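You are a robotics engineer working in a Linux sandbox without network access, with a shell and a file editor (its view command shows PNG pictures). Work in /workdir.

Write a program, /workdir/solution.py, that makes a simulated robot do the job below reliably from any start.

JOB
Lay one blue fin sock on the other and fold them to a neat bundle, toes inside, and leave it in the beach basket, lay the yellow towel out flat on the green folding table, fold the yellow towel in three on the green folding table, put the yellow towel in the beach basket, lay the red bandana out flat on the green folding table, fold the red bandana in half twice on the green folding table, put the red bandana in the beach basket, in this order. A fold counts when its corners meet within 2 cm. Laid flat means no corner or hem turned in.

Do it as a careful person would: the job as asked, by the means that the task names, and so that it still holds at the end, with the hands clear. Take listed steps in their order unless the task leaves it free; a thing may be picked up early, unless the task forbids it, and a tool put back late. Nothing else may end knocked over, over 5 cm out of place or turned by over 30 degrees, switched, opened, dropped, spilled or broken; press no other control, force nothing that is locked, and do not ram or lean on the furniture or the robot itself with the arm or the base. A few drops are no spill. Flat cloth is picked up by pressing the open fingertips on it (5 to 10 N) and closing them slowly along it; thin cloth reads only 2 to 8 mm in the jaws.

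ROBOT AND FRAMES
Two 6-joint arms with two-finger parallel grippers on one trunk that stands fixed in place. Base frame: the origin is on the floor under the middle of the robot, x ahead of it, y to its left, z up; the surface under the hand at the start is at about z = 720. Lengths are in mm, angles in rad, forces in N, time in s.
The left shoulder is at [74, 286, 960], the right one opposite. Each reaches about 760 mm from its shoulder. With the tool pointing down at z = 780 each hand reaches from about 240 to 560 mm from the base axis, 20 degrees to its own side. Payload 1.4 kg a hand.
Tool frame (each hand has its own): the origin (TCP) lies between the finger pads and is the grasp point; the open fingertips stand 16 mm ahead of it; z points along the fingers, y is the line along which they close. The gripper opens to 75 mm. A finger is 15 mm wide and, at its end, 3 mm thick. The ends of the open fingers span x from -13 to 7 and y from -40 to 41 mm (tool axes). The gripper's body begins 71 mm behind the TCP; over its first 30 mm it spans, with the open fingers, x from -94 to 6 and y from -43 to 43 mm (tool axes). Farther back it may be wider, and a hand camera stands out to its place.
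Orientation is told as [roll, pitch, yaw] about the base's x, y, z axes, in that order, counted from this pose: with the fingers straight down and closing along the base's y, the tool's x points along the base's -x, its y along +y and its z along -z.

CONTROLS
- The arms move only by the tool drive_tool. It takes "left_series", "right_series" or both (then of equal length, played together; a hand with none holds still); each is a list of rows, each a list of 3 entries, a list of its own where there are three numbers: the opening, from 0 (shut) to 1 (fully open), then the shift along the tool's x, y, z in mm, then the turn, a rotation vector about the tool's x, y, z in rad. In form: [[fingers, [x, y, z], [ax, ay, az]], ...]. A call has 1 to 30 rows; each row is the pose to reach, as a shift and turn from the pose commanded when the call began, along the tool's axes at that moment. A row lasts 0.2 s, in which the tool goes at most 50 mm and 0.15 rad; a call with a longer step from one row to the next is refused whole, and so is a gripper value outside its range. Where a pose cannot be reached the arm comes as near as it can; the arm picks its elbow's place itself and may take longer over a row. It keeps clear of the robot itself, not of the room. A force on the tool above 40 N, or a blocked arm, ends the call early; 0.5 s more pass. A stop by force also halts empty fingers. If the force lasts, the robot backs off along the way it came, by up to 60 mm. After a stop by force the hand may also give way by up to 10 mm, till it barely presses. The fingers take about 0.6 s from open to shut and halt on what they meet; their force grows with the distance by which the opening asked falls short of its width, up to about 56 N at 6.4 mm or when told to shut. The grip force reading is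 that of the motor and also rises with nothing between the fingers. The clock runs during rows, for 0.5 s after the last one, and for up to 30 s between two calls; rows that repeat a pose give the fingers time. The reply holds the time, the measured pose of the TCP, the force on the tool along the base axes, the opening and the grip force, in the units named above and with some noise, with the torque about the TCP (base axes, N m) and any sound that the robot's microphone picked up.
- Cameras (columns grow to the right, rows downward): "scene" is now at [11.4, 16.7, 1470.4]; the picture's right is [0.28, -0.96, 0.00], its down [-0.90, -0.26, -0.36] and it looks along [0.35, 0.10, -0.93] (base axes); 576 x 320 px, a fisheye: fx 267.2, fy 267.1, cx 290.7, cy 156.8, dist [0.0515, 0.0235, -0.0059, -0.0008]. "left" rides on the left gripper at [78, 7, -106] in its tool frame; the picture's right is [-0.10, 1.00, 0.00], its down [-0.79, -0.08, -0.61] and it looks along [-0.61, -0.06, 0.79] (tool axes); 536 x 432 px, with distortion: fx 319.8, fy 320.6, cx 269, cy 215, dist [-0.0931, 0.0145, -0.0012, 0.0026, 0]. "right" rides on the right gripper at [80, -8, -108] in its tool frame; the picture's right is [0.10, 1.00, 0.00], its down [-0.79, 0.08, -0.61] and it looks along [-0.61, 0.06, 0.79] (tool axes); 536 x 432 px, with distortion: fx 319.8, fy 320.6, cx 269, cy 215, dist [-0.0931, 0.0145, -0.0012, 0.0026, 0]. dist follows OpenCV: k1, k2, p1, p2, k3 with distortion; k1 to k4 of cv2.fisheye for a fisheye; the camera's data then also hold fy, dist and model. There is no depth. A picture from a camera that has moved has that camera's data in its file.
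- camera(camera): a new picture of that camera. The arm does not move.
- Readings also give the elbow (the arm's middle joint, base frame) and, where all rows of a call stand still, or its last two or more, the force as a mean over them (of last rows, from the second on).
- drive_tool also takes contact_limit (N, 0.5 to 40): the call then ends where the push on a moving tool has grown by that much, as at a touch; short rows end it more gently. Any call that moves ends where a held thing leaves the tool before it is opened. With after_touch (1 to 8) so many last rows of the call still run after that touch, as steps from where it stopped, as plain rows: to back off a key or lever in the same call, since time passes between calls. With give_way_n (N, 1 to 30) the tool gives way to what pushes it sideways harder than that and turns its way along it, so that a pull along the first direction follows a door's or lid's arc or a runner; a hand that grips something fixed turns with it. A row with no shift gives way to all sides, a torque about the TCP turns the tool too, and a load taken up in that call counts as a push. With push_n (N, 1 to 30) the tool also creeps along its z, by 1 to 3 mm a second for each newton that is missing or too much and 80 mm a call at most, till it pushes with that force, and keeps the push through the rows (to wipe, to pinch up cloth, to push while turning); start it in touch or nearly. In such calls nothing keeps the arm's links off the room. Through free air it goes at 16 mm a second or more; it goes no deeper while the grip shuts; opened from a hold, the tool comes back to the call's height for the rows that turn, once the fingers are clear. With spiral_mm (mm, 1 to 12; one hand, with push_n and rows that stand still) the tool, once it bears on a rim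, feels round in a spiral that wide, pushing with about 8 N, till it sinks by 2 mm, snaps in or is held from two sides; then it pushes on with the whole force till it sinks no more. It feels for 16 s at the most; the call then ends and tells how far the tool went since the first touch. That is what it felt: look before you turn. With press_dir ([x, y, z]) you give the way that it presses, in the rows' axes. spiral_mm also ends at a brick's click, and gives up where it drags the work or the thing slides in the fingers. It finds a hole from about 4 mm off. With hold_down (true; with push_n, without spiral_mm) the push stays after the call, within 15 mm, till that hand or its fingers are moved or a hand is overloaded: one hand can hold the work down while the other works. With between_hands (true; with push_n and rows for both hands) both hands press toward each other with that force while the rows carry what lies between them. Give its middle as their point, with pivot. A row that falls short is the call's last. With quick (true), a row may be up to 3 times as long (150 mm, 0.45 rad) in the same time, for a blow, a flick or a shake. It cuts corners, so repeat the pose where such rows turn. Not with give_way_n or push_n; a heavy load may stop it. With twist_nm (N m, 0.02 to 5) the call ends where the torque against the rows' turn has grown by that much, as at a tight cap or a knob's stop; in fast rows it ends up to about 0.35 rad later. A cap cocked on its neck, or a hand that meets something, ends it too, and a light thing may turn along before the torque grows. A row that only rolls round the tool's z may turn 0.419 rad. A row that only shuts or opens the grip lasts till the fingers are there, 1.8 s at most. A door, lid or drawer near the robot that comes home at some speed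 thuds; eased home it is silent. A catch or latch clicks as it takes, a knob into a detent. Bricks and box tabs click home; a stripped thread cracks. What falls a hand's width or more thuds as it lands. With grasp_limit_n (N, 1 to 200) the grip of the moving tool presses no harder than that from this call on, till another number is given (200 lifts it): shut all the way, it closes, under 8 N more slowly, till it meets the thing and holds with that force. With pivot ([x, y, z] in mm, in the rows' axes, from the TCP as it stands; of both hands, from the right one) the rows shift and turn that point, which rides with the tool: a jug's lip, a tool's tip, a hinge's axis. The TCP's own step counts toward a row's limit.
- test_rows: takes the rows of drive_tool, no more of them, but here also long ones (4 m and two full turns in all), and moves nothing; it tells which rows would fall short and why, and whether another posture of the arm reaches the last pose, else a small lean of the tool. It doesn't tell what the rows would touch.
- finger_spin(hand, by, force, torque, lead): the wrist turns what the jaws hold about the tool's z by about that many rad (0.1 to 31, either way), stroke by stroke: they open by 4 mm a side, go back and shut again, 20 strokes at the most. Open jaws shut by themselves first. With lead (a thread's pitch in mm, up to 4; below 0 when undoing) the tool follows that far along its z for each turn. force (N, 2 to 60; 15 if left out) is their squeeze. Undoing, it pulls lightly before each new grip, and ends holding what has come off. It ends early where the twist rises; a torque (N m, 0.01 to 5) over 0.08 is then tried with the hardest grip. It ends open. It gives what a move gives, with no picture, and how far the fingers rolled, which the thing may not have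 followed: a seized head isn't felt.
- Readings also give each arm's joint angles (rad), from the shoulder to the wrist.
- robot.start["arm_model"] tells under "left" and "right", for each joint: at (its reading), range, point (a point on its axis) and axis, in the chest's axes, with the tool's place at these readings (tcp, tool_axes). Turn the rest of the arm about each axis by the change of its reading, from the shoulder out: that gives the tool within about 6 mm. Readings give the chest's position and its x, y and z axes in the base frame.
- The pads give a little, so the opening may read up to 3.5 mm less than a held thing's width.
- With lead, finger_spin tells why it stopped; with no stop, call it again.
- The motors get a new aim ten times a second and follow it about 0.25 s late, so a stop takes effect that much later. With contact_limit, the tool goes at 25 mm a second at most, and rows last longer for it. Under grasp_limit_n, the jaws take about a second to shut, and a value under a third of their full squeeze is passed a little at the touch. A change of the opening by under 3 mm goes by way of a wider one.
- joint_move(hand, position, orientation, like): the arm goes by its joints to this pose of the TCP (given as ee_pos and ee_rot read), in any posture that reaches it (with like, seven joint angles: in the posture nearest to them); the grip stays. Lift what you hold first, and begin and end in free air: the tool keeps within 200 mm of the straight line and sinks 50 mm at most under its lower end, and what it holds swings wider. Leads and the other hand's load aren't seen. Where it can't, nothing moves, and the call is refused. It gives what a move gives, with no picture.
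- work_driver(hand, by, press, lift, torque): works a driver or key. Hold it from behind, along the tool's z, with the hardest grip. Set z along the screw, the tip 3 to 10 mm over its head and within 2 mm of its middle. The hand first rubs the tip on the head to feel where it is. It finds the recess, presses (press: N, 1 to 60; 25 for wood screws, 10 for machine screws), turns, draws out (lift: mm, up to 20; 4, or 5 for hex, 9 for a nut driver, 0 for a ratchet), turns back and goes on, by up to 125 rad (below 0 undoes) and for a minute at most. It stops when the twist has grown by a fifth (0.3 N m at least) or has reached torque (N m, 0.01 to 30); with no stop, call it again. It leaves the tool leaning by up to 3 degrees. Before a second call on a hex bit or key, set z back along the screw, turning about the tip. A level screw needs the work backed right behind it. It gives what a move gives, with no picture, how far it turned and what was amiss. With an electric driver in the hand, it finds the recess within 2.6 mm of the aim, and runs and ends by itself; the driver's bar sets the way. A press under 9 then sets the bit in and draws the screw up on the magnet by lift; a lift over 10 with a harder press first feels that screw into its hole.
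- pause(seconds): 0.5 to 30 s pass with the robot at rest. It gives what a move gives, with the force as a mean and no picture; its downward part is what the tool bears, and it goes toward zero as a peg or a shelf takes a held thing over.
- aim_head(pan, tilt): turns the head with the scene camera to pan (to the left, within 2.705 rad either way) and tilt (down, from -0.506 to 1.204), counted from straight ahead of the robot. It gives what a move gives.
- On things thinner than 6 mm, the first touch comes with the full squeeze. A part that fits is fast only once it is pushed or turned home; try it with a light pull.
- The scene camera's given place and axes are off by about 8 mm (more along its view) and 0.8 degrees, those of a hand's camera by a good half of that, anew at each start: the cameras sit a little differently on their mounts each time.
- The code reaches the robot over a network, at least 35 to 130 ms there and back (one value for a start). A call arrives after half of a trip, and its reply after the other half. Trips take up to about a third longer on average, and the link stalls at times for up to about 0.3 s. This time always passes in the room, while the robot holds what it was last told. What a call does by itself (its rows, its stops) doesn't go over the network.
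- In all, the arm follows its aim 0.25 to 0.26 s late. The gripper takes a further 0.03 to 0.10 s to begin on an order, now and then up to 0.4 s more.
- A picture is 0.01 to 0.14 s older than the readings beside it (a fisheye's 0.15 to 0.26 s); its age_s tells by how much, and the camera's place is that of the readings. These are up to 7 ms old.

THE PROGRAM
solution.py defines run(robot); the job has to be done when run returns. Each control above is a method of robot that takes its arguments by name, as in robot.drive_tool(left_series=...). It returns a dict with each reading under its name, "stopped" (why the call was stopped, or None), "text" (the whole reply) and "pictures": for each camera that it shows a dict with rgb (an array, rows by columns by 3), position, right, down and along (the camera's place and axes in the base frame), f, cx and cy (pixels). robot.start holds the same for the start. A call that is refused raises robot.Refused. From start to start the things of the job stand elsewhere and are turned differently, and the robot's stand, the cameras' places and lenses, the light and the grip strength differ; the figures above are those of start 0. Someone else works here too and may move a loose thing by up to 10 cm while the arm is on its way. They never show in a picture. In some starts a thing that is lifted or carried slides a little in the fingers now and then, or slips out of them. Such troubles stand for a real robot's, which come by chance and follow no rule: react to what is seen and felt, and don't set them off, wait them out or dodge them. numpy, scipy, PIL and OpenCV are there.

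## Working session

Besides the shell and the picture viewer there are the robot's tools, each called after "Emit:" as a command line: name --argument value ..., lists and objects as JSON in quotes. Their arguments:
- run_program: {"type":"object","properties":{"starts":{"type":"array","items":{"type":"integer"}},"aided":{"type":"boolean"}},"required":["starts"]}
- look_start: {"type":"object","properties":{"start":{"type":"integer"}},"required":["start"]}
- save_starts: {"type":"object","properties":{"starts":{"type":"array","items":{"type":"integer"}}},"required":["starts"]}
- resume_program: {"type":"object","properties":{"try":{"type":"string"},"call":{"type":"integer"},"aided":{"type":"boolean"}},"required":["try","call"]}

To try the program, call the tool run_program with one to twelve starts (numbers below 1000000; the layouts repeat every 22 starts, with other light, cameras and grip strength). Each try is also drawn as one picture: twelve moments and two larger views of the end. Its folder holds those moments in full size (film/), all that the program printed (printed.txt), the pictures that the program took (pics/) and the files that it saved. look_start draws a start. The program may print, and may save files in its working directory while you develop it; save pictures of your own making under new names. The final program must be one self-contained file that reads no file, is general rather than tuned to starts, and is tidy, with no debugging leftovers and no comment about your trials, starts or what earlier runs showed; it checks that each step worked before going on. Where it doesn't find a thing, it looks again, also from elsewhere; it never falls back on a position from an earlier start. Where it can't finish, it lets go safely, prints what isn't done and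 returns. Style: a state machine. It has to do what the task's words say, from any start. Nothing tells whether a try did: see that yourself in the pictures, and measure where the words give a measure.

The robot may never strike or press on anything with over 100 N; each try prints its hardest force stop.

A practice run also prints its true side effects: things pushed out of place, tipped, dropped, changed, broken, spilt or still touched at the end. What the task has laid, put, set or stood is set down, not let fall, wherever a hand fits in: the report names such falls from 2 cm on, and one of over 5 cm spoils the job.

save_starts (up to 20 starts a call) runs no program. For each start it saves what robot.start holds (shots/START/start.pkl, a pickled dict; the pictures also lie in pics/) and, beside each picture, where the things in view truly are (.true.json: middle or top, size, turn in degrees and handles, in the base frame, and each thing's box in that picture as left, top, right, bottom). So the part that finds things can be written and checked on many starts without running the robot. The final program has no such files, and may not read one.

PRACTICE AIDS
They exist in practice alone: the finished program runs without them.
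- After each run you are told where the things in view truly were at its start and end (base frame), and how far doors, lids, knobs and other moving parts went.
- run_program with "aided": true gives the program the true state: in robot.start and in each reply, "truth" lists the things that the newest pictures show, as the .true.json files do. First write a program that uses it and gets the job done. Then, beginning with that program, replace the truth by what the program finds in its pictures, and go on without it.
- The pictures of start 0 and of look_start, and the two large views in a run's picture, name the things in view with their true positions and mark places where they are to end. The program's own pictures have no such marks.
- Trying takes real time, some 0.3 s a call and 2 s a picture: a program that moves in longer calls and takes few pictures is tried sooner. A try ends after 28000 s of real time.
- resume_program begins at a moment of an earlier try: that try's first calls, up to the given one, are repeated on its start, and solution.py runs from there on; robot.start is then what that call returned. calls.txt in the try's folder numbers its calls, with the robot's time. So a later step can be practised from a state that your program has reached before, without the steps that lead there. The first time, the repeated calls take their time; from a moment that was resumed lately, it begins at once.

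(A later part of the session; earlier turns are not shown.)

Emit:
run_program --starts '[0,2,14,20,8,4,7,12,39,3,5,23]' --aided true

```text
start 0: the program ran to its end; ended at 541 s after 353 calls; force stops 0; side effects: none; picture: runs/087_start0/film.png
truly, at the start (base frame, mm): beach basket top [550.0, 400.0, 724.0], turned 90.0 degrees; blue fin sock middle [570.0, -76.0, 723.0], its own corners (two of the hem, then the upper outer ends) [[721.0, -184.0, 726.0], [607.0, -1.0, 722.0], [384.0, -17.0, 723.0], [394.0, -92.0, 726.0]], the middle of its top edge [591.0, -97.0, 722.0], 100% lying open; blue fin sock middle [575.0, 100.0, 723.0], its own corners (two of the hem, then the upper outer ends) [[696.0, -41.0, 726.0], [630.0, 165.0, 722.0], [409.0, 203.0, 723.0], [401.0, 128.0, 726.0]], the middle of its top edge [591.0, 75.0, 722.0], 100% lying open; yellow towel middle [609.0, -442.0, 743.0], its own corners [[661.0, -484.0, 723.0], [571.0, -565.0, 723.0], [510.0, -502.0, 732.0], [709.0, -313.0, 764.0]], 27% lying open; green folding table top [450.0, -10.0, 720.0], turned 90.0 degrees; red bandana middle [309.0, -422.0, 751.0], its own corners [[268.0, -409.0, 721.0], [403.0, -319.0, 722.0], [260.0, -430.0, 799.0], [216.0, -546.0, 721.0]], 15% lying open
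truly, at the end (base frame, mm): beach basket top [550.0, 400.0, 724.0], turned 90.0 degrees; blue fin sock middle [673.0, 344.0, 737.0], its own corners (two of the hem, then the upper outer ends) [[712.0, 289.0, 726.0], [665.0, 347.0, 734.0], [640.0, 314.0, 725.0], [670.0, 280.0, 734.0]], the middle of its top edge [684.0, 328.0, 748.0], 45% lying open; blue fin sock middle [702.0, 400.0, 753.0], its own corners (two of the hem, then the upper outer ends) [[749.0, 346.0, 778.0], [692.0, 406.0, 738.0], [642.0, 355.0, 760.0], [657.0, 334.0, 774.0]], the middle of its top edge [725.0, 447.0, 748.0], 38% lying open; yellow towel middle [609.0, -442.0, 743.0], its own corners [[661.0, -484.0, 723.0], [571.0, -565.0, 723.0], [510.0, -502.0, 732.0], [709.0, -313.0, 764.0]], 27% lying open; green folding table top [450.0, -10.0, 720.0], turned 90.0 degrees; red bandana middle [416.0, -30.0, 723.0], its own corners [[634.0, -225.0, 722.0], [582.0, 179.0, 736.0], [232.0, 158.0, 722.0], [247.0, -203.0, 738.0]], 88% lying open; beach basket middle [550.0, 400.0, 740.0], turned 90.0 degrees; middle sliding door middle [81.0, 688.0, 1032.0], slid to 950.0 (shut 0.0, open 950.0); inner sliding door middle [86.0, 728.0, 1032.0], slid to 1900.0 (shut 0.0, open 1900.0)
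truly, parts that move: middle sliding door slides from 0 (shut) to 950 (open) mm: 950 at the start, 950 to 950 on the way, 950 at the end; inner sliding door slides from 0 (shut) to 1900 (open) mm: 1900 at the start, 1900 to 1900 on the way, 1900 at the end; jaw of the second pink peg turns from 0 (shut) to 17 (open) degrees: -0 at the start, -0 to -0 on the way, -0 at the end; jaw of the third green peg turns from 0 (shut) to 17 (open) degrees: -0 at the start, -0 to -0 on the way, -0 at the end; jaw of the third orange peg turns from 0 (shut) to 17 (open) degrees: -0 at the start, -0 to -0 on the way, -0 at the end
Setback: a move fell short: stopped in row 1 (right hand): the held thing left the tool; the commanded pose is now the measured one

start 2: the program ran to its end; ended at 607 s after 380 calls; force stops 0; side effects: bandana is still touched; picture: runs/087_start2/film.png
truly, at the start (base frame, mm): beach basket top [493.0, -573.0, 724.0], turned 88.0 degrees; blue fin sock middle [380.0, -74.0, 723.0], its own corners (two of the hem, then the upper outer ends) [[229.0, 34.0, 726.0], [343.0, -149.0, 722.0], [566.0, -133.0, 723.0], [556.0, -58.0, 726.0]], the middle of its top edge [359.0, -53.0, 722.0], 100% lying open; blue fin sock middle [375.0, -250.0, 723.0], its own corners (two of the hem, then the upper outer ends) [[254.0, -109.0, 726.0], [320.0, -315.0, 722.0], [541.0, -353.0, 723.0], [549.0, -278.0, 726.0]], the middle of its top edge [359.0, -225.0, 722.0], 100% lying open; yellow towel middle [361.0, 273.0, 741.0], its own corners [[310.0, 315.0, 723.0], [405.0, 405.0, 723.0], [453.0, 337.0, 735.0], [295.0, 128.0, 726.0]], 27% lying open; green folding table top [500.0, -140.0, 720.0], turned -90.0 degrees; red bandana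 middle [662.0, 245.0, 749.0], its own corners [[684.0, 237.0, 721.0], [556.0, 154.0, 721.0], [733.0, 237.0, 721.0], [753.0, 361.0, 740.0]], 14% lying open
truly, at the end (base frame, mm): blue fin sock middle [646.0, -515.0, 769.0], its own corners (two of the hem, then the upper outer ends) [[687.0, -543.0, 726.0], [573.0, -509.0, 737.0], [705.0, -521.0, 744.0], [684.0, -558.0, 758.0]], the middle of its top edge [639.0, -489.0, 784.0], 38% lying open; yellow towel middle [315.0, 375.0, 742.0], its own corners [[294.0, 465.0, 706.0], [364.0, 444.0, 727.0], [321.0, 439.0, 731.0], [306.0, 248.0, 732.0]], 23% lying open; green folding table top [500.0, -140.0, 720.0], turned -90.0 degrees; red bandana middle [353.0, 9.0, 736.0], its own corners [[327.0, 55.0, 803.0], [243.0, 103.0, 734.0], [229.0, 107.0, 722.0], [347.0, 69.0, 789.0]], 27% lying open

start 14: the program ran to its end; ended at 543 s after 321 calls; force stops 0; side effects: bandana is still touched; picture: runs/087_start14/film.png
truly, at the start (base frame, mm): beach basket top [390.0, -473.0, 724.0], turned 90.0 degrees; blue fin sock middle [380.0, 26.0, 723.0], its own corners (two of the hem, then the upper outer ends) [[229.0, 134.0, 726.0], [343.0, -49.0, 722.0], [566.0, -33.0, 723.0], [556.0, 42.0, 726.0]], the middle of its top edge [359.0, 47.0, 722.0], 100% lying open; blue fin sock middle [375.0, -150.0, 723.0], its own corners (two of the hem, then the upper outer ends) [[254.0, -9.0, 726.0], [320.0, -215.0, 722.0], [541.0, -253.0, 723.0], [549.0, -178.0, 726.0]], the middle of its top edge [359.0, -125.0, 722.0], 100% lying open; yellow towel middle [283.0, 346.0, 742.0], its own corners [[235.0, 385.0, 723.0], [328.0, 464.0, 724.0], [380.0, 411.0, 734.0], [218.0, 207.0, 727.0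]], 26% lying open; green folding table top [500.0, -40.0, 720.0], turned -90.0 degrees; red bandana middle [571.0, 309.0, 749.0], its own corners [[593.0, 307.0, 721.0], [491.0, 185.0, 722.0], [617.0, 322.0, 721.0], [634.0, 451.0, 721.0]], 15% lying open
truly, at the end (base frame, mm): blue fin sock middle [536.0, -567.0, 767.0], its own corners (two of the hem, then the upper outer ends) [[587.0, -559.0, 763.0], [485.0, -562.0, 727.0], [586.0, -589.0, 726.0], [600.0, -591.0, 771.0]], the middle of its top edge [527.0, -562.0, 792.0], 38% lying open; yellow towel middle [313.0, 436.0, 746.0], its own corners [[289.0, 508.0, 722.0], [382.0, 503.0, 723.0], [338.0, 485.0, 734.0], [318.0, 304.0, 726.0]], 21% lying open; green folding table top [500.0, -40.0, 720.0], turned -90.0 degrees; red bandana middle [403.0, -39.0, 731.0], its own corners [[357.0, 43.0, 722.0], [496.0, 188.0, 742.0], [387.0, -130.0, 721.0], [273.0, -206.0, 721.0]], 40% lying open; beach basket middle [390.0, -473.0, 740.0], turned 90.0 degrees
truly, parts that move: jaw of the second pink peg turns from 0 (shut) to 17 (open) degrees: -0 at the start, -0 to -0 on the way, -0 at the end

start 20: the program ran to its end; ended at 620 s after 437 calls; force stops 0; side effects: bandana is still touched; picture: runs/087_start20/film.png
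truly, at the start (base frame, mm): beach basket top [400.0, -550.0, 724.0], turned -90.0 degrees; blue fin sock middle [380.0, -74.0, 723.0], its own corners (two of the hem, then the upper outer ends) [[229.0, 34.0, 726.0], [343.0, -149.0, 722.0], [566.0, -133.0, 723.0], [556.0, -58.0, 726.0]], the middle of its top edge [359.0, -53.0, 722.0], 100% lying open; blue fin sock middle [375.0, -250.0, 723.0], its own corners (two of the hem, then the upper outer ends) [[254.0, -109.0, 726.0], [320.0, -315.0, 722.0], [541.0, -353.0, 723.0], [549.0, -278.0, 726.0]], the middle of its top edge [359.0, -225.0, 722.0], 100% lying open; yellow towel middle [291.0, 246.0, 741.0], its own corners [[247.0, 288.0, 723.0], [345.0, 362.0, 723.0], [383.0, 293.0, 732.0], [153.0, 191.0, 731.0]], 28% lying open; green folding table top [500.0, -140.0, 720.0], turned -90.0 degrees; red bandana middle [570.0, 242.0, 742.0], its own corners [[569.0, 250.0, 721.0], [473.0, 127.0, 724.0], [643.0, 222.0, 728.0], [616.0, 394.0, 725.0]], 23% lying open
truly, at the end (base frame, mm): beach basket top [400.0, -550.0, 724.0], turned -90.0 degrees; blue fin sock middle [525.0, -653.0, 760.0], its own corners (two of the hem, then the upper outer ends) [[581.0, -646.0, 732.0], [474.0, -631.0, 725.0], [586.0, -660.0, 738.0], [583.0, -644.0, 782.0]], the middle of its top edge [492.0, -663.0, 780.0], 43% lying open; blue fin sock middle [540.0, -625.0, 742.0], its own corners (two of the hem, then the upper outer ends) [[559.0, -636.0, 725.0], [501.0, -630.0, 725.0], [579.0, -649.0, 726.0], [575.0, -597.0, 727.0]], the middle of its top edge [541.0, -620.0, 759.0], 27% lying open; yellow towel middle [314.0, 370.0, 747.0], its own corners [[238.0, 359.0, 723.0], [328.0, 456.0, 728.0], [372.0, 449.0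, 723.0], [278.0, 313.0, 723.0]], 21% lying open; green folding table top [500.0, -140.0, 720.0], turned -90.0 degrees; red bandana middle [362.0, -571.0, 731.0], its own corners [[377.0, -430.0, 726.0], [348.0, -635.0, 745.0], [328.0, -422.0, 727.0], [378.0, -442.0, 739.0]], 26% lying open; beach basket middle [400.0, -550.0, 740.0], turned -90.0 degrees
Setback: the pinch missed the bandana
Setback: the pinch missed the bandana

start 8: the program ran to its end; ended at 656 s after 394 calls; force stops 1, the hardest at 40 N; side effects: bandana is still touched; picture: runs/087_start8/film.png
truly, at the start (base frame, mm): beach basket top [450.0, -500.0, 724.0], turned -90.0 degrees; blue fin sock middle [430.0, -24.0, 723.0], its own corners (two of the hem, then the upper outer ends) [[279.0, 84.0, 726.0], [393.0, -100.0, 722.0], [616.0, -83.0, 723.0], [606.0, -8.0, 726.0]], the middle of its top edge [409.0, -3.0, 722.0], 100% lying open; blue fin sock middle [425.0, -201.0, 723.0], its own corners (two of the hem, then the upper outer ends) [[304.0, -59.0, 726.0], [370.0, -265.0, 722.0], [591.0, -303.0, 723.0], [599.0, -228.0, 726.0]], the middle of its top edge [409.0, -175.0, 722.0], 100% lying open; yellow towel middle [338.0, 275.0, 742.0], its own corners [[303.0, 317.0, 723.0], [410.0, 385.0, 728.0], [433.0, 310.0, 730.0], [192.0, 248.0, 748.0]], 25% lying open; green folding table top [550.0, -90.0, 720.0], turned -90.0 degrees; red bandana middle [657.0, 267.0, 744.0], its own corners [[672.0, 261.0, 721.0], [541.0, 163.0, 725.0], [691.0, 250.0, 721.0], [753.0, 366.0, 721.0]], 19% lying open
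truly, at the end (base frame, mm): beach basket top [450.0, -500.0, 724.0], turned -90.0 degrees; blue fin sock middle [592.0, -572.0, 766.0], its own corners (two of the hem, then the upper outer ends) [[637.0, -595.0, 748.0], [536.0, -562.0, 744.0], [619.0, -601.0, 760.0], [576.0, -605.0, 751.0]], the middle of its top edge [584.0, -572.0, 783.0], 28% lying open; blue fin sock middle [591.0, -575.0, 738.0], its own corners (two of the hem, then the upper outer ends) [[623.0, -554.0, 726.0], [533.0, -564.0, 725.0], [623.0, -589.0, 725.0], [600.0, -616.0, 725.0]], the middle of its top edge [596.0, -553.0, 750.0], 33% lying open; yellow towel middle [324.0, 417.0, 749.0], its own corners [[381.0, 504.0, 725.0], [410.0, 404.0, 724.0], [352.0, 475.0, 768.0], [277.0, 368.0, 728.0]], 20% lying open; green folding table top [550.0, -90.0, 720.0], turned -90.0 degrees; red bandana middle [460.0, -24.0, 724.0], its own corners [[312.0, 226.0, 721.0], [684.0, 67.0, 721.0], [579.0, -260.0, 738.0], [277.0, -166.0, 721.0]], 79% lying open; beach basket middle [450.0, -500.0, 740.0], turned -90.0 degrees
Setback: a move fell short: stopped in row 4 (right hand): the held thing left the tool; the commanded pose is now the measured one
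Setback: a move fell short: stopped in row 5 (left hand): the held thing left the tool; the commanded pose is now the measured one

start 4: the program ran to its end; ended at 661 s after 381 calls; force stops 0; side effects: bandana is still touched; picture: runs/087_start4/film.png
truly, at the start (base frame, mm): beach basket top [562.0, -427.0, 724.0], turned -94.0 degrees; blue fin sock middle [380.0, 26.0, 723.0], its own corners (two of the hem, then the upper outer ends) [[229.0, 134.0, 726.0], [343.0, -50.0, 722.0], [566.0, -33.0, 723.0], [556.0, 42.0, 726.0]], the middle of its top edge [359.0, 47.0, 722.0], 100% lying open; blue fin sock middle [375.0, -151.0, 723.0], its own corners (two of the hem, then the upper outer ends) [[254.0, -9.0, 726.0], [320.0, -215.0, 722.0], [541.0, -253.0, 723.0], [549.0, -178.0, 726.0]], the middle of its top edge [359.0, -125.0, 722.0], 100% lying open; yellow towel middle [327.0, 296.0, 741.0], its own corners [[275.0, 336.0, 723.0], [360.0, 420.0, 724.0], [409.0, 360.0, 731.0], [205.0, 237.0, 723.0]], 26% lying open; green folding table top [500.0, -40.0, 720.0], turned -90.0 degrees; red bandana middle [604.0, 299.0, 749.0], its own corners [[623.0, 312.0, 721.0], [528.0, 172.0, 731.0], [669.0, 329.0, 733.0], [685.0, 436.0, 721.0]], 15% lying open
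truly, at the end (base frame, mm): blue fin sock middle [707.0, -375.0, 764.0], its own corners (two of the hem, then the upper outer ends) [[765.0, -306.0, 757.0], [645.0, -406.0, 731.0], [752.0, -385.0, 759.0], [706.0, -415.0, 739.0]], the middle of its top edge [669.0, -376.0, 786.0], 42% lying open; blue fin sock middle [707.0, -366.0, 737.0], its own corners (two of the hem, then the upper outer ends) [[759.0, -342.0, 748.0], [638.0, -393.0, 725.0], [748.0, -390.0, 726.0], [742.0, -340.0, 740.0]], the middle of its top edge [695.0, -357.0, 737.0], 39% lying open; yellow towel middle [315.0, 455.0, 746.0], its own corners [[236.0, 528.0, 723.0], [360.0, 479.0, 723.0], [322.0, 517.0, 743.0], [306.0, 346.0, 723.0]], 21% lying open; green folding table top [500.0, -40.0, 720.0], turned -90.0 degrees; red bandana middle [407.0, 11.0, 751.0], its own corners [[232.0, 219.0, 721.0], [522.0, 182.0, 859.0], [525.0, -164.0, 846.0], [223.0, -186.0, 721.0]], 71% lying open; beach basket middle [562.0, -427.0, 740.0], turned -94.0 degrees
Setback: a move fell short: out of reach
Setback: a move fell short: out of reach
Setback: a move fell short: out of reach

start 7: the program ran to its end; ended at 594 s after 342 calls; force stops 1, the hardest at 40 N; side effects: bandana is still touched; picture: runs/087_start7/film.png
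truly, at the start (base frame, mm): beach basket top [476.0, -513.0, 724.0], turned -88.0 degrees; blue fin sock middle [430.0, -24.0, 723.0], its own corners (two of the hem, then the upper outer ends) [[279.0, 84.0, 726.0], [393.0, -100.0, 722.0], [616.0, -83.0, 723.0], [606.0, -8.0, 726.0]], the middle of its top edge [409.0, -3.0, 722.0], 100% lying open; blue fin sock middle [425.0, -201.0, 723.0], its own corners (two of the hem, then the upper outer ends) [[304.0, -59.0, 726.0], [370.0, -265.0, 722.0], [591.0, -303.0, 723.0], [599.0, -228.0, 726.0]], the middle of its top edge [409.0, -175.0, 722.0], 100% lying open; yellow towel middle [428.0, 295.0, 743.0], its own corners [[371.0, 310.0, 723.0], [415.0, 423.0, 725.0], [483.0, 387.0, 731.0], [349.0, 160.0, 756.0]], 24% lying open; green folding table top [550.0, -90.0, 720.0], turned -90.0 degrees; red bandana middle [726.0, 331.0, 750.0], its own corners [[748.0, 333.0, 721.0], [645.0, 210.0, 721.0], [787.0, 319.0, 723.0], [783.0, 450.0, 721.0]], 15% lying open
truly, at the end (base frame, mm): blue fin sock middle [613.0, -603.0, 765.0], its own corners (two of the hem, then the upper outer ends) [[662.0, -613.0, 761.0], [560.0, -617.0, 726.0], [622.0, -617.0, 736.0], [673.0, -620.0, 770.0]], the middle of its top edge [604.0, -578.0, 780.0], 34% lying open; blue fin sock middle [630.0, -582.0, 738.0], its own corners (two of the hem, then the upper outer ends) [[665.0, -581.0, 727.0], [561.0, -572.0, 732.0], [674.0, -606.0, 733.0], [672.0, -594.0, 751.0]], the middle of its top edge [633.0, -552.0, 733.0], 33% lying open; yellow towel middle [310.0, 435.0, 744.0], its own corners [[238.0, 441.0, 723.0], [284.0, 507.0, 657.0], [305.0, 531.0, 740.0], [277.0, 345.0, 723.0]], 20% lying open; green folding table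 top [550.0, -90.0, 720.0], turned -90.0 degrees; red bandana middle [358.0, -118.0, 735.0], its own corners [[486.0, -67.0, 734.0], [346.0, -134.0, 747.0], [417.0, -154.0, 721.0], [342.0, -31.0, 721.0]], 25% lying open; beach basket middle [476.0, -513.0, 740.0], turned -88.0 degrees
Setback: a move fell short: stopped in row 3 (right hand): the force on the tool passed its limit at 40 N (the readings are from after the stop); the commanded pose is now the measured one

start 12: the program ran to its end; ended at 677 s after 454 calls; force stops 0; side effects: none; picture: runs/087_start12/film.png
truly, at the start (base frame, mm): beach basket top [463.0, -470.0, 724.0], turned -88.0 degrees; blue fin sock middle [380.0, 26.0, 723.0], its own corners (two of the hem, then the upper outer ends) [[229.0, 134.0, 726.0], [343.0, -50.0, 722.0], [566.0, -33.0, 723.0], [556.0, 42.0, 726.0]], the middle of its top edge [359.0, 47.0, 722.0], 100% lying open; blue fin sock middle [375.0, -151.0, 723.0], its own corners (two of the hem, then the upper outer ends) [[254.0, -9.0, 726.0], [320.0, -215.0, 722.0], [541.0, -253.0, 723.0], [549.0, -178.0, 726.0]], the middle of its top edge [359.0, -125.0, 722.0], 100% lying open; yellow towel middle [382.0, 387.0, 742.0], its own corners [[326.0, 412.0, 723.0], [393.0, 515.0, 723.0], [462.0, 470.0, 731.0], [358.0, 228.0, 730.0]], 26% lying open; green folding table top [500.0, -40.0, 720.0], turned -90.0 degrees; red bandana middle [680.0, 348.0, 748.0], its own corners [[699.0, 359.0, 721.0], [570.0, 260.0, 721.0], [772.0, 355.0, 731.0], [747.0, 483.0, 721.0]], 16% lying open
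truly, at the end (base frame, mm): beach basket top [463.0, -470.0, 724.0], turned -88.0 degrees; blue fin sock middle [610.0, -542.0, 739.0], its own corners (two of the hem, then the upper outer ends) [[659.0, -567.0, 743.0], [522.0, -539.0, 739.0], [632.0, -544.0, 728.0], [591.0, -565.0, 726.0]], the middle of its top edge [605.0, -533.0, 741.0], 33% lying open; blue fin sock middle [609.0, -528.0, 767.0], its own corners (two of the hem, then the upper outer ends) [[662.0, -550.0, 763.0], [541.0, -530.0, 746.0], [639.0, -571.0, 760.0], [596.0, -551.0, 760.0]], the middle of its top edge [598.0, -525.0, 784.0], 35% lying open; yellow towel middle [296.0, 440.0, 746.0], its own corners [[255.0, 525.0, 723.0], [303.0, 563.0, 678.0], [351.0, 519.0, 727.0], [274.0, 304.0, 729.0]], 21% lying open; green folding table top [500.0, -40.0, 720.0], turned -90.0 degrees; red bandana middle [333.0, 1.0, 725.0], its own corners [[258.0, 116.0, 721.0], [236.0, 88.0, 721.0], [240.0, 90.0, 729.0], [227.0, 91.0, 721.0]], 26% lying open; beach basket middle [463.0, -470.0, 740.0], turned -88.0 degrees
truly, parts that move: middle sliding door slides from 0 (shut) to 950 (open) mm: 950 at the start, 950 to 950 on the way, 950 at the end; inner sliding door slides from 0 (shut) to 1900 (open) mm: 1900 at the start, 1900 to 1900 on the way, 1900 at the end; jaw of the second pink peg turns from 0 (shut) to 17 (open) degrees: -0 at the start, -0 to -0 on the way, -0 at the end
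Setback: the pinch missed the bandana
Setback: the pinch missed the bandana

start 39: the program ran to its end; ended at 356 s after 246 calls; force stops 1, the hardest at 40 N; side effects: none; picture: runs/087_start39/film.png
truly, at the start (base frame, mm): beach basket top [400.0, -550.0, 724.0], turned -90.0 degrees; blue fin sock middle [380.0, -74.0, 723.0], its own corners (two of the hem, then the upper outer ends) [[229.0, 34.0, 726.0], [343.0, -149.0, 722.0], [566.0, -133.0, 723.0], [556.0, -58.0, 726.0]], the middle of its top edge [359.0, -53.0, 722.0], 100% lying open; blue fin sock middle [375.0, -250.0, 723.0], its own corners (two of the hem, then the upper outer ends) [[254.0, -109.0, 726.0], [320.0, -315.0, 722.0], [541.0, -353.0, 723.0], [549.0, -278.0, 726.0]], the middle of its top edge [359.0, -225.0, 722.0], 100% lying open; yellow towel middle [350.0, 301.0, 742.0], its own corners [[301.0, 317.0, 723.0], [370.0, 439.0, 723.0], [433.0, 381.0, 735.0], [235.0, 220.0, 747.0]], 26% lying open; green folding table top [500.0, -140.0, 720.0], turned -90.0 degrees; red bandana middle [667.0, 280.0, 749.0], its own corners [[689.0, 298.0, 721.0], [628.0, 140.0, 723.0], [742.0, 315.0, 745.0], [664.0, 439.0, 728.0]], 15% lying open
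truly, at the end (base frame, mm): beach basket top [400.0, -550.0, 724.0], turned -90.0 degrees; blue fin sock middle [540.0, -474.0, 742.0], its own corners (two of the hem, then the upper outer ends) [[558.0, -476.0, 748.0], [525.0, -528.0, 755.0], [481.0, -485.0, 749.0], [488.0, -431.0, 734.0]], the middle of its top edge [556.0, -449.0, 725.0], 33% lying open; blue fin sock middle [541.0, -472.0, 740.0], its own corners (two of the hem, then the upper outer ends) [[563.0, -464.0, 740.0], [524.0, -522.0, 757.0], [470.0, -503.0, 731.0], [503.0, -465.0, 726.0]], the middle of its top edge [550.0, -440.0, 730.0], 31% lying open; yellow towel middle [342.0, -559.0, 737.0], its own corners [[263.0, -688.0, 753.0], [257.0, -420.0, 753.0], [429.0, -420.0, 738.0], [419.0, -693.0, 780.0]], 34% lying open; green folding table top [500.0, -140.0, 720.0], turned -90.0 degrees; red bandana middle [617.0, 344.0, 748.0], its own corners [[518.0, 362.0, 721.0], [579.0, 272.0, 721.0], [697.0, 360.0, 721.0], [605.0, 423.0, 722.0]], 14% lying open; beach basket middle [400.0, -550.0, 740.0], turned -90.0 degrees
Setback: a move fell short: stopped in row 5 (right hand): the force on the tool passed its limit at 40 N (the readings are from after the stop); the commanded pose is now the measured one

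start 3: the program ran to its end; ended at 678 s after 401 calls; force stops 0; side effects: beach towel is still touched; picture: runs/087_start3/film.png
truly, at the start (base frame, mm): beach basket top [400.0, -750.0, 724.0], turned -90.0 degrees; blue fin sock middle [380.0, -274.0, 723.0], its own corners (two of the hem, then the upper outer ends) [[229.0, -166.0, 726.0], [343.0, -349.0, 722.0], [566.0, -333.0, 723.0], [556.0, -258.0, 726.0]], the middle of its top edge [359.0, -253.0, 722.0], 100% lying open; blue fin sock middle [375.0, -450.0, 723.0], its own corners (two of the hem, then the upper outer ends) [[254.0, -309.0, 726.0], [320.0, -515.0, 722.0], [541.0, -553.0, 723.0], [549.0, -478.0, 726.0]], the middle of its top edge [359.0, -425.0, 722.0], 100% lying open; yellow towel middle [385.0, 47.0, 743.0], its own corners [[337.0, 82.0, 723.0], [421.0, 166.0, 724.0], [466.0, 114.0, 732.0], [256.0, -19.0, 723.0]], 25% lying open; green folding table top [500.0, -340.0, 720.0], turned -90.0 degrees; red bandana middle [653.0, 96.0, 750.0], its own corners [[682.0, 99.0, 721.0], [614.0, -46.0, 726.0], [714.0, 96.0, 721.0], [679.0, 241.0, 721.0]], 14% lying open
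truly, at the end (base frame, mm): yellow towel middle [406.0, -34.0, 740.0], its own corners [[516.0, 129.0, 724.0], [390.0, 238.0, 796.0], [505.0, -134.0, 726.0], [376.0, -239.0, 774.0]], 39% lying open; green folding table top [500.0, -340.0, 720.0], turned -90.0 degrees; red bandana middle [637.0, -416.0, 747.0], its own corners [[633.0, -446.0, 722.0], [533.0, -381.0, 722.0], [592.0, -482.0, 724.0], [674.0, -368.0, 721.0]], 15% lying open
Setback: a move fell short: out of reach

start 5: the program ran to its end; ended at 712 s after 436 calls; force stops 0; side effects: beach towel is still touched; picture: runs/087_start5/film.png
truly, at the start (base frame, mm): blue fin sock middle [330.0, -224.0, 723.0], its own corners (two of the hem, then the upper outer ends) [[179.0, -116.0, 726.0], [293.0, -300.0, 722.0], [516.0, -283.0, 723.0], [506.0, -208.0, 726.0]], the middle of its top edge [309.0, -203.0, 722.0], 100% lying open; blue fin sock middle [325.0, -401.0, 723.0], its own corners (two of the hem, then the upper outer ends) [[204.0, -259.0, 726.0], [270.0, -465.0, 722.0], [491.0, -503.0, 723.0], [499.0, -428.0, 726.0]], the middle of its top edge [309.0, -375.0, 722.0], 100% lying open; yellow towel middle [269.0, 125.0, 742.0], its own corners [[220.0, 159.0, 723.0], [296.0, 252.0, 723.0], [352.0, 192.0, 732.0], [162.0, 73.0, 723.0]], 25% lying open; green folding table top [450.0, -290.0, 720.0], turned -90.0 degrees; red bandana middle [561.0, 94.0, 748.0], its own corners [[572.0, 105.0, 721.0], [553.0, -50.0, 726.0], [614.0, 114.0, 723.0], [530.0, 235.0, 721.0]], 14% lying open
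truly, at the end (base frame, mm): blue fin sock middle [514.0, -646.0, 742.0], its own corners (two of the hem, then the upper outer ends) [[537.0, -635.0, 761.0], [473.0, -659.0, 738.0], [544.0, -704.0, 735.0], [531.0, -658.0, 728.0]], the middle of its top edge [507.0, -605.0, 745.0], 29% lying open; yellow towel middle [446.0, -3.0, 723.0], its own corners [[334.0, 228.0, 748.0], [599.0, 240.0, 723.0], [574.0, -256.0, 723.0], [318.0, -226.0, 733.0]], 98% lying open; green folding table top [450.0, -290.0, 720.0], turned -90.0 degrees; red bandana middle [588.0, -442.0, 746.0], its own corners [[579.0, -442.0, 721.0], [444.0, -483.0, 721.0], [652.0, -487.0, 721.0], [632.0, -360.0, 721.0]], 15% lying open

start 23: the program ran to its end; ended at 700 s after 451 calls; force stops 0; side effects: beach towel is still touched; picture: runs/087_start23/film.png
truly, at the start (base frame, mm): beach basket top [400.0, -350.0, 724.0], turned -90.0 degrees; blue fin sock middle [380.0, 126.0, 723.0], its own corners (two of the hem, then the upper outer ends) [[229.0, 234.0, 726.0], [343.0, 50.0, 722.0], [566.0, 67.0, 723.0], [556.0, 142.0, 726.0]], the middle of its top edge [359.0, 147.0, 722.0], 100% lying open; blue fin sock middle [375.0, -51.0, 723.0], its own corners (two of the hem, then the upper outer ends) [[254.0, 91.0, 726.0], [320.0, -115.0, 722.0], [541.0, -153.0, 723.0], [549.0, -78.0, 726.0]], the middle of its top edge [359.0, -25.0, 722.0], 100% lying open; yellow towel middle [301.0, 445.0, 742.0], its own corners [[244.0, 471.0, 723.0], [305.0, 576.0, 723.0], [368.0, 528.0, 730.0], [267.0, 289.0, 726.0]], 26% lying open; green folding table top [500.0, 60.0, 720.0], turned -90.0 degrees; red bandana middle [640.0, 426.0, 751.0], its own corners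 [[671.0, 416.0, 721.0], [542.0, 327.0, 721.0], [695.0, 416.0, 721.0], [683.0, 566.0, 721.0]], 14% lying open; beach basket middle [400.0, -350.0, 740.0], turned -90.0 degrees
truly, at the end (base frame, mm): blue fin sock middle [537.0, -440.0, 757.0], its own corners (two of the hem, then the upper outer ends) [[587.0, -418.0, 729.0], [457.0, -453.0, 725.0], [566.0, -433.0, 757.0], [592.0, -451.0, 726.0]], the middle of its top edge [518.0, -470.0, 782.0], 44% lying open; yellow towel middle [486.0, 77.0, 724.0], its own corners [[352.0, 329.0, 723.0], [589.0, 288.0, 742.0], [597.0, -139.0, 747.0], [338.0, -166.0, 730.0]], 97% lying open; green folding table top [500.0, 60.0, 720.0], turned -90.0 degrees; red bandana middle [553.0, 483.0, 745.0], its own corners [[479.0, 531.0, 721.0], [442.0, 434.0, 721.0], [637.0, 431.0, 721.0], [587.0, 570.0, 721.0]], 15% lying open; beach basket middle [399.0, -353.0, 740.0], turned -89.0 degrees
Setback: a move fell short: stopped in row 3 (left hand): the held thing left the tool; the commanded pose is now the measured one
```

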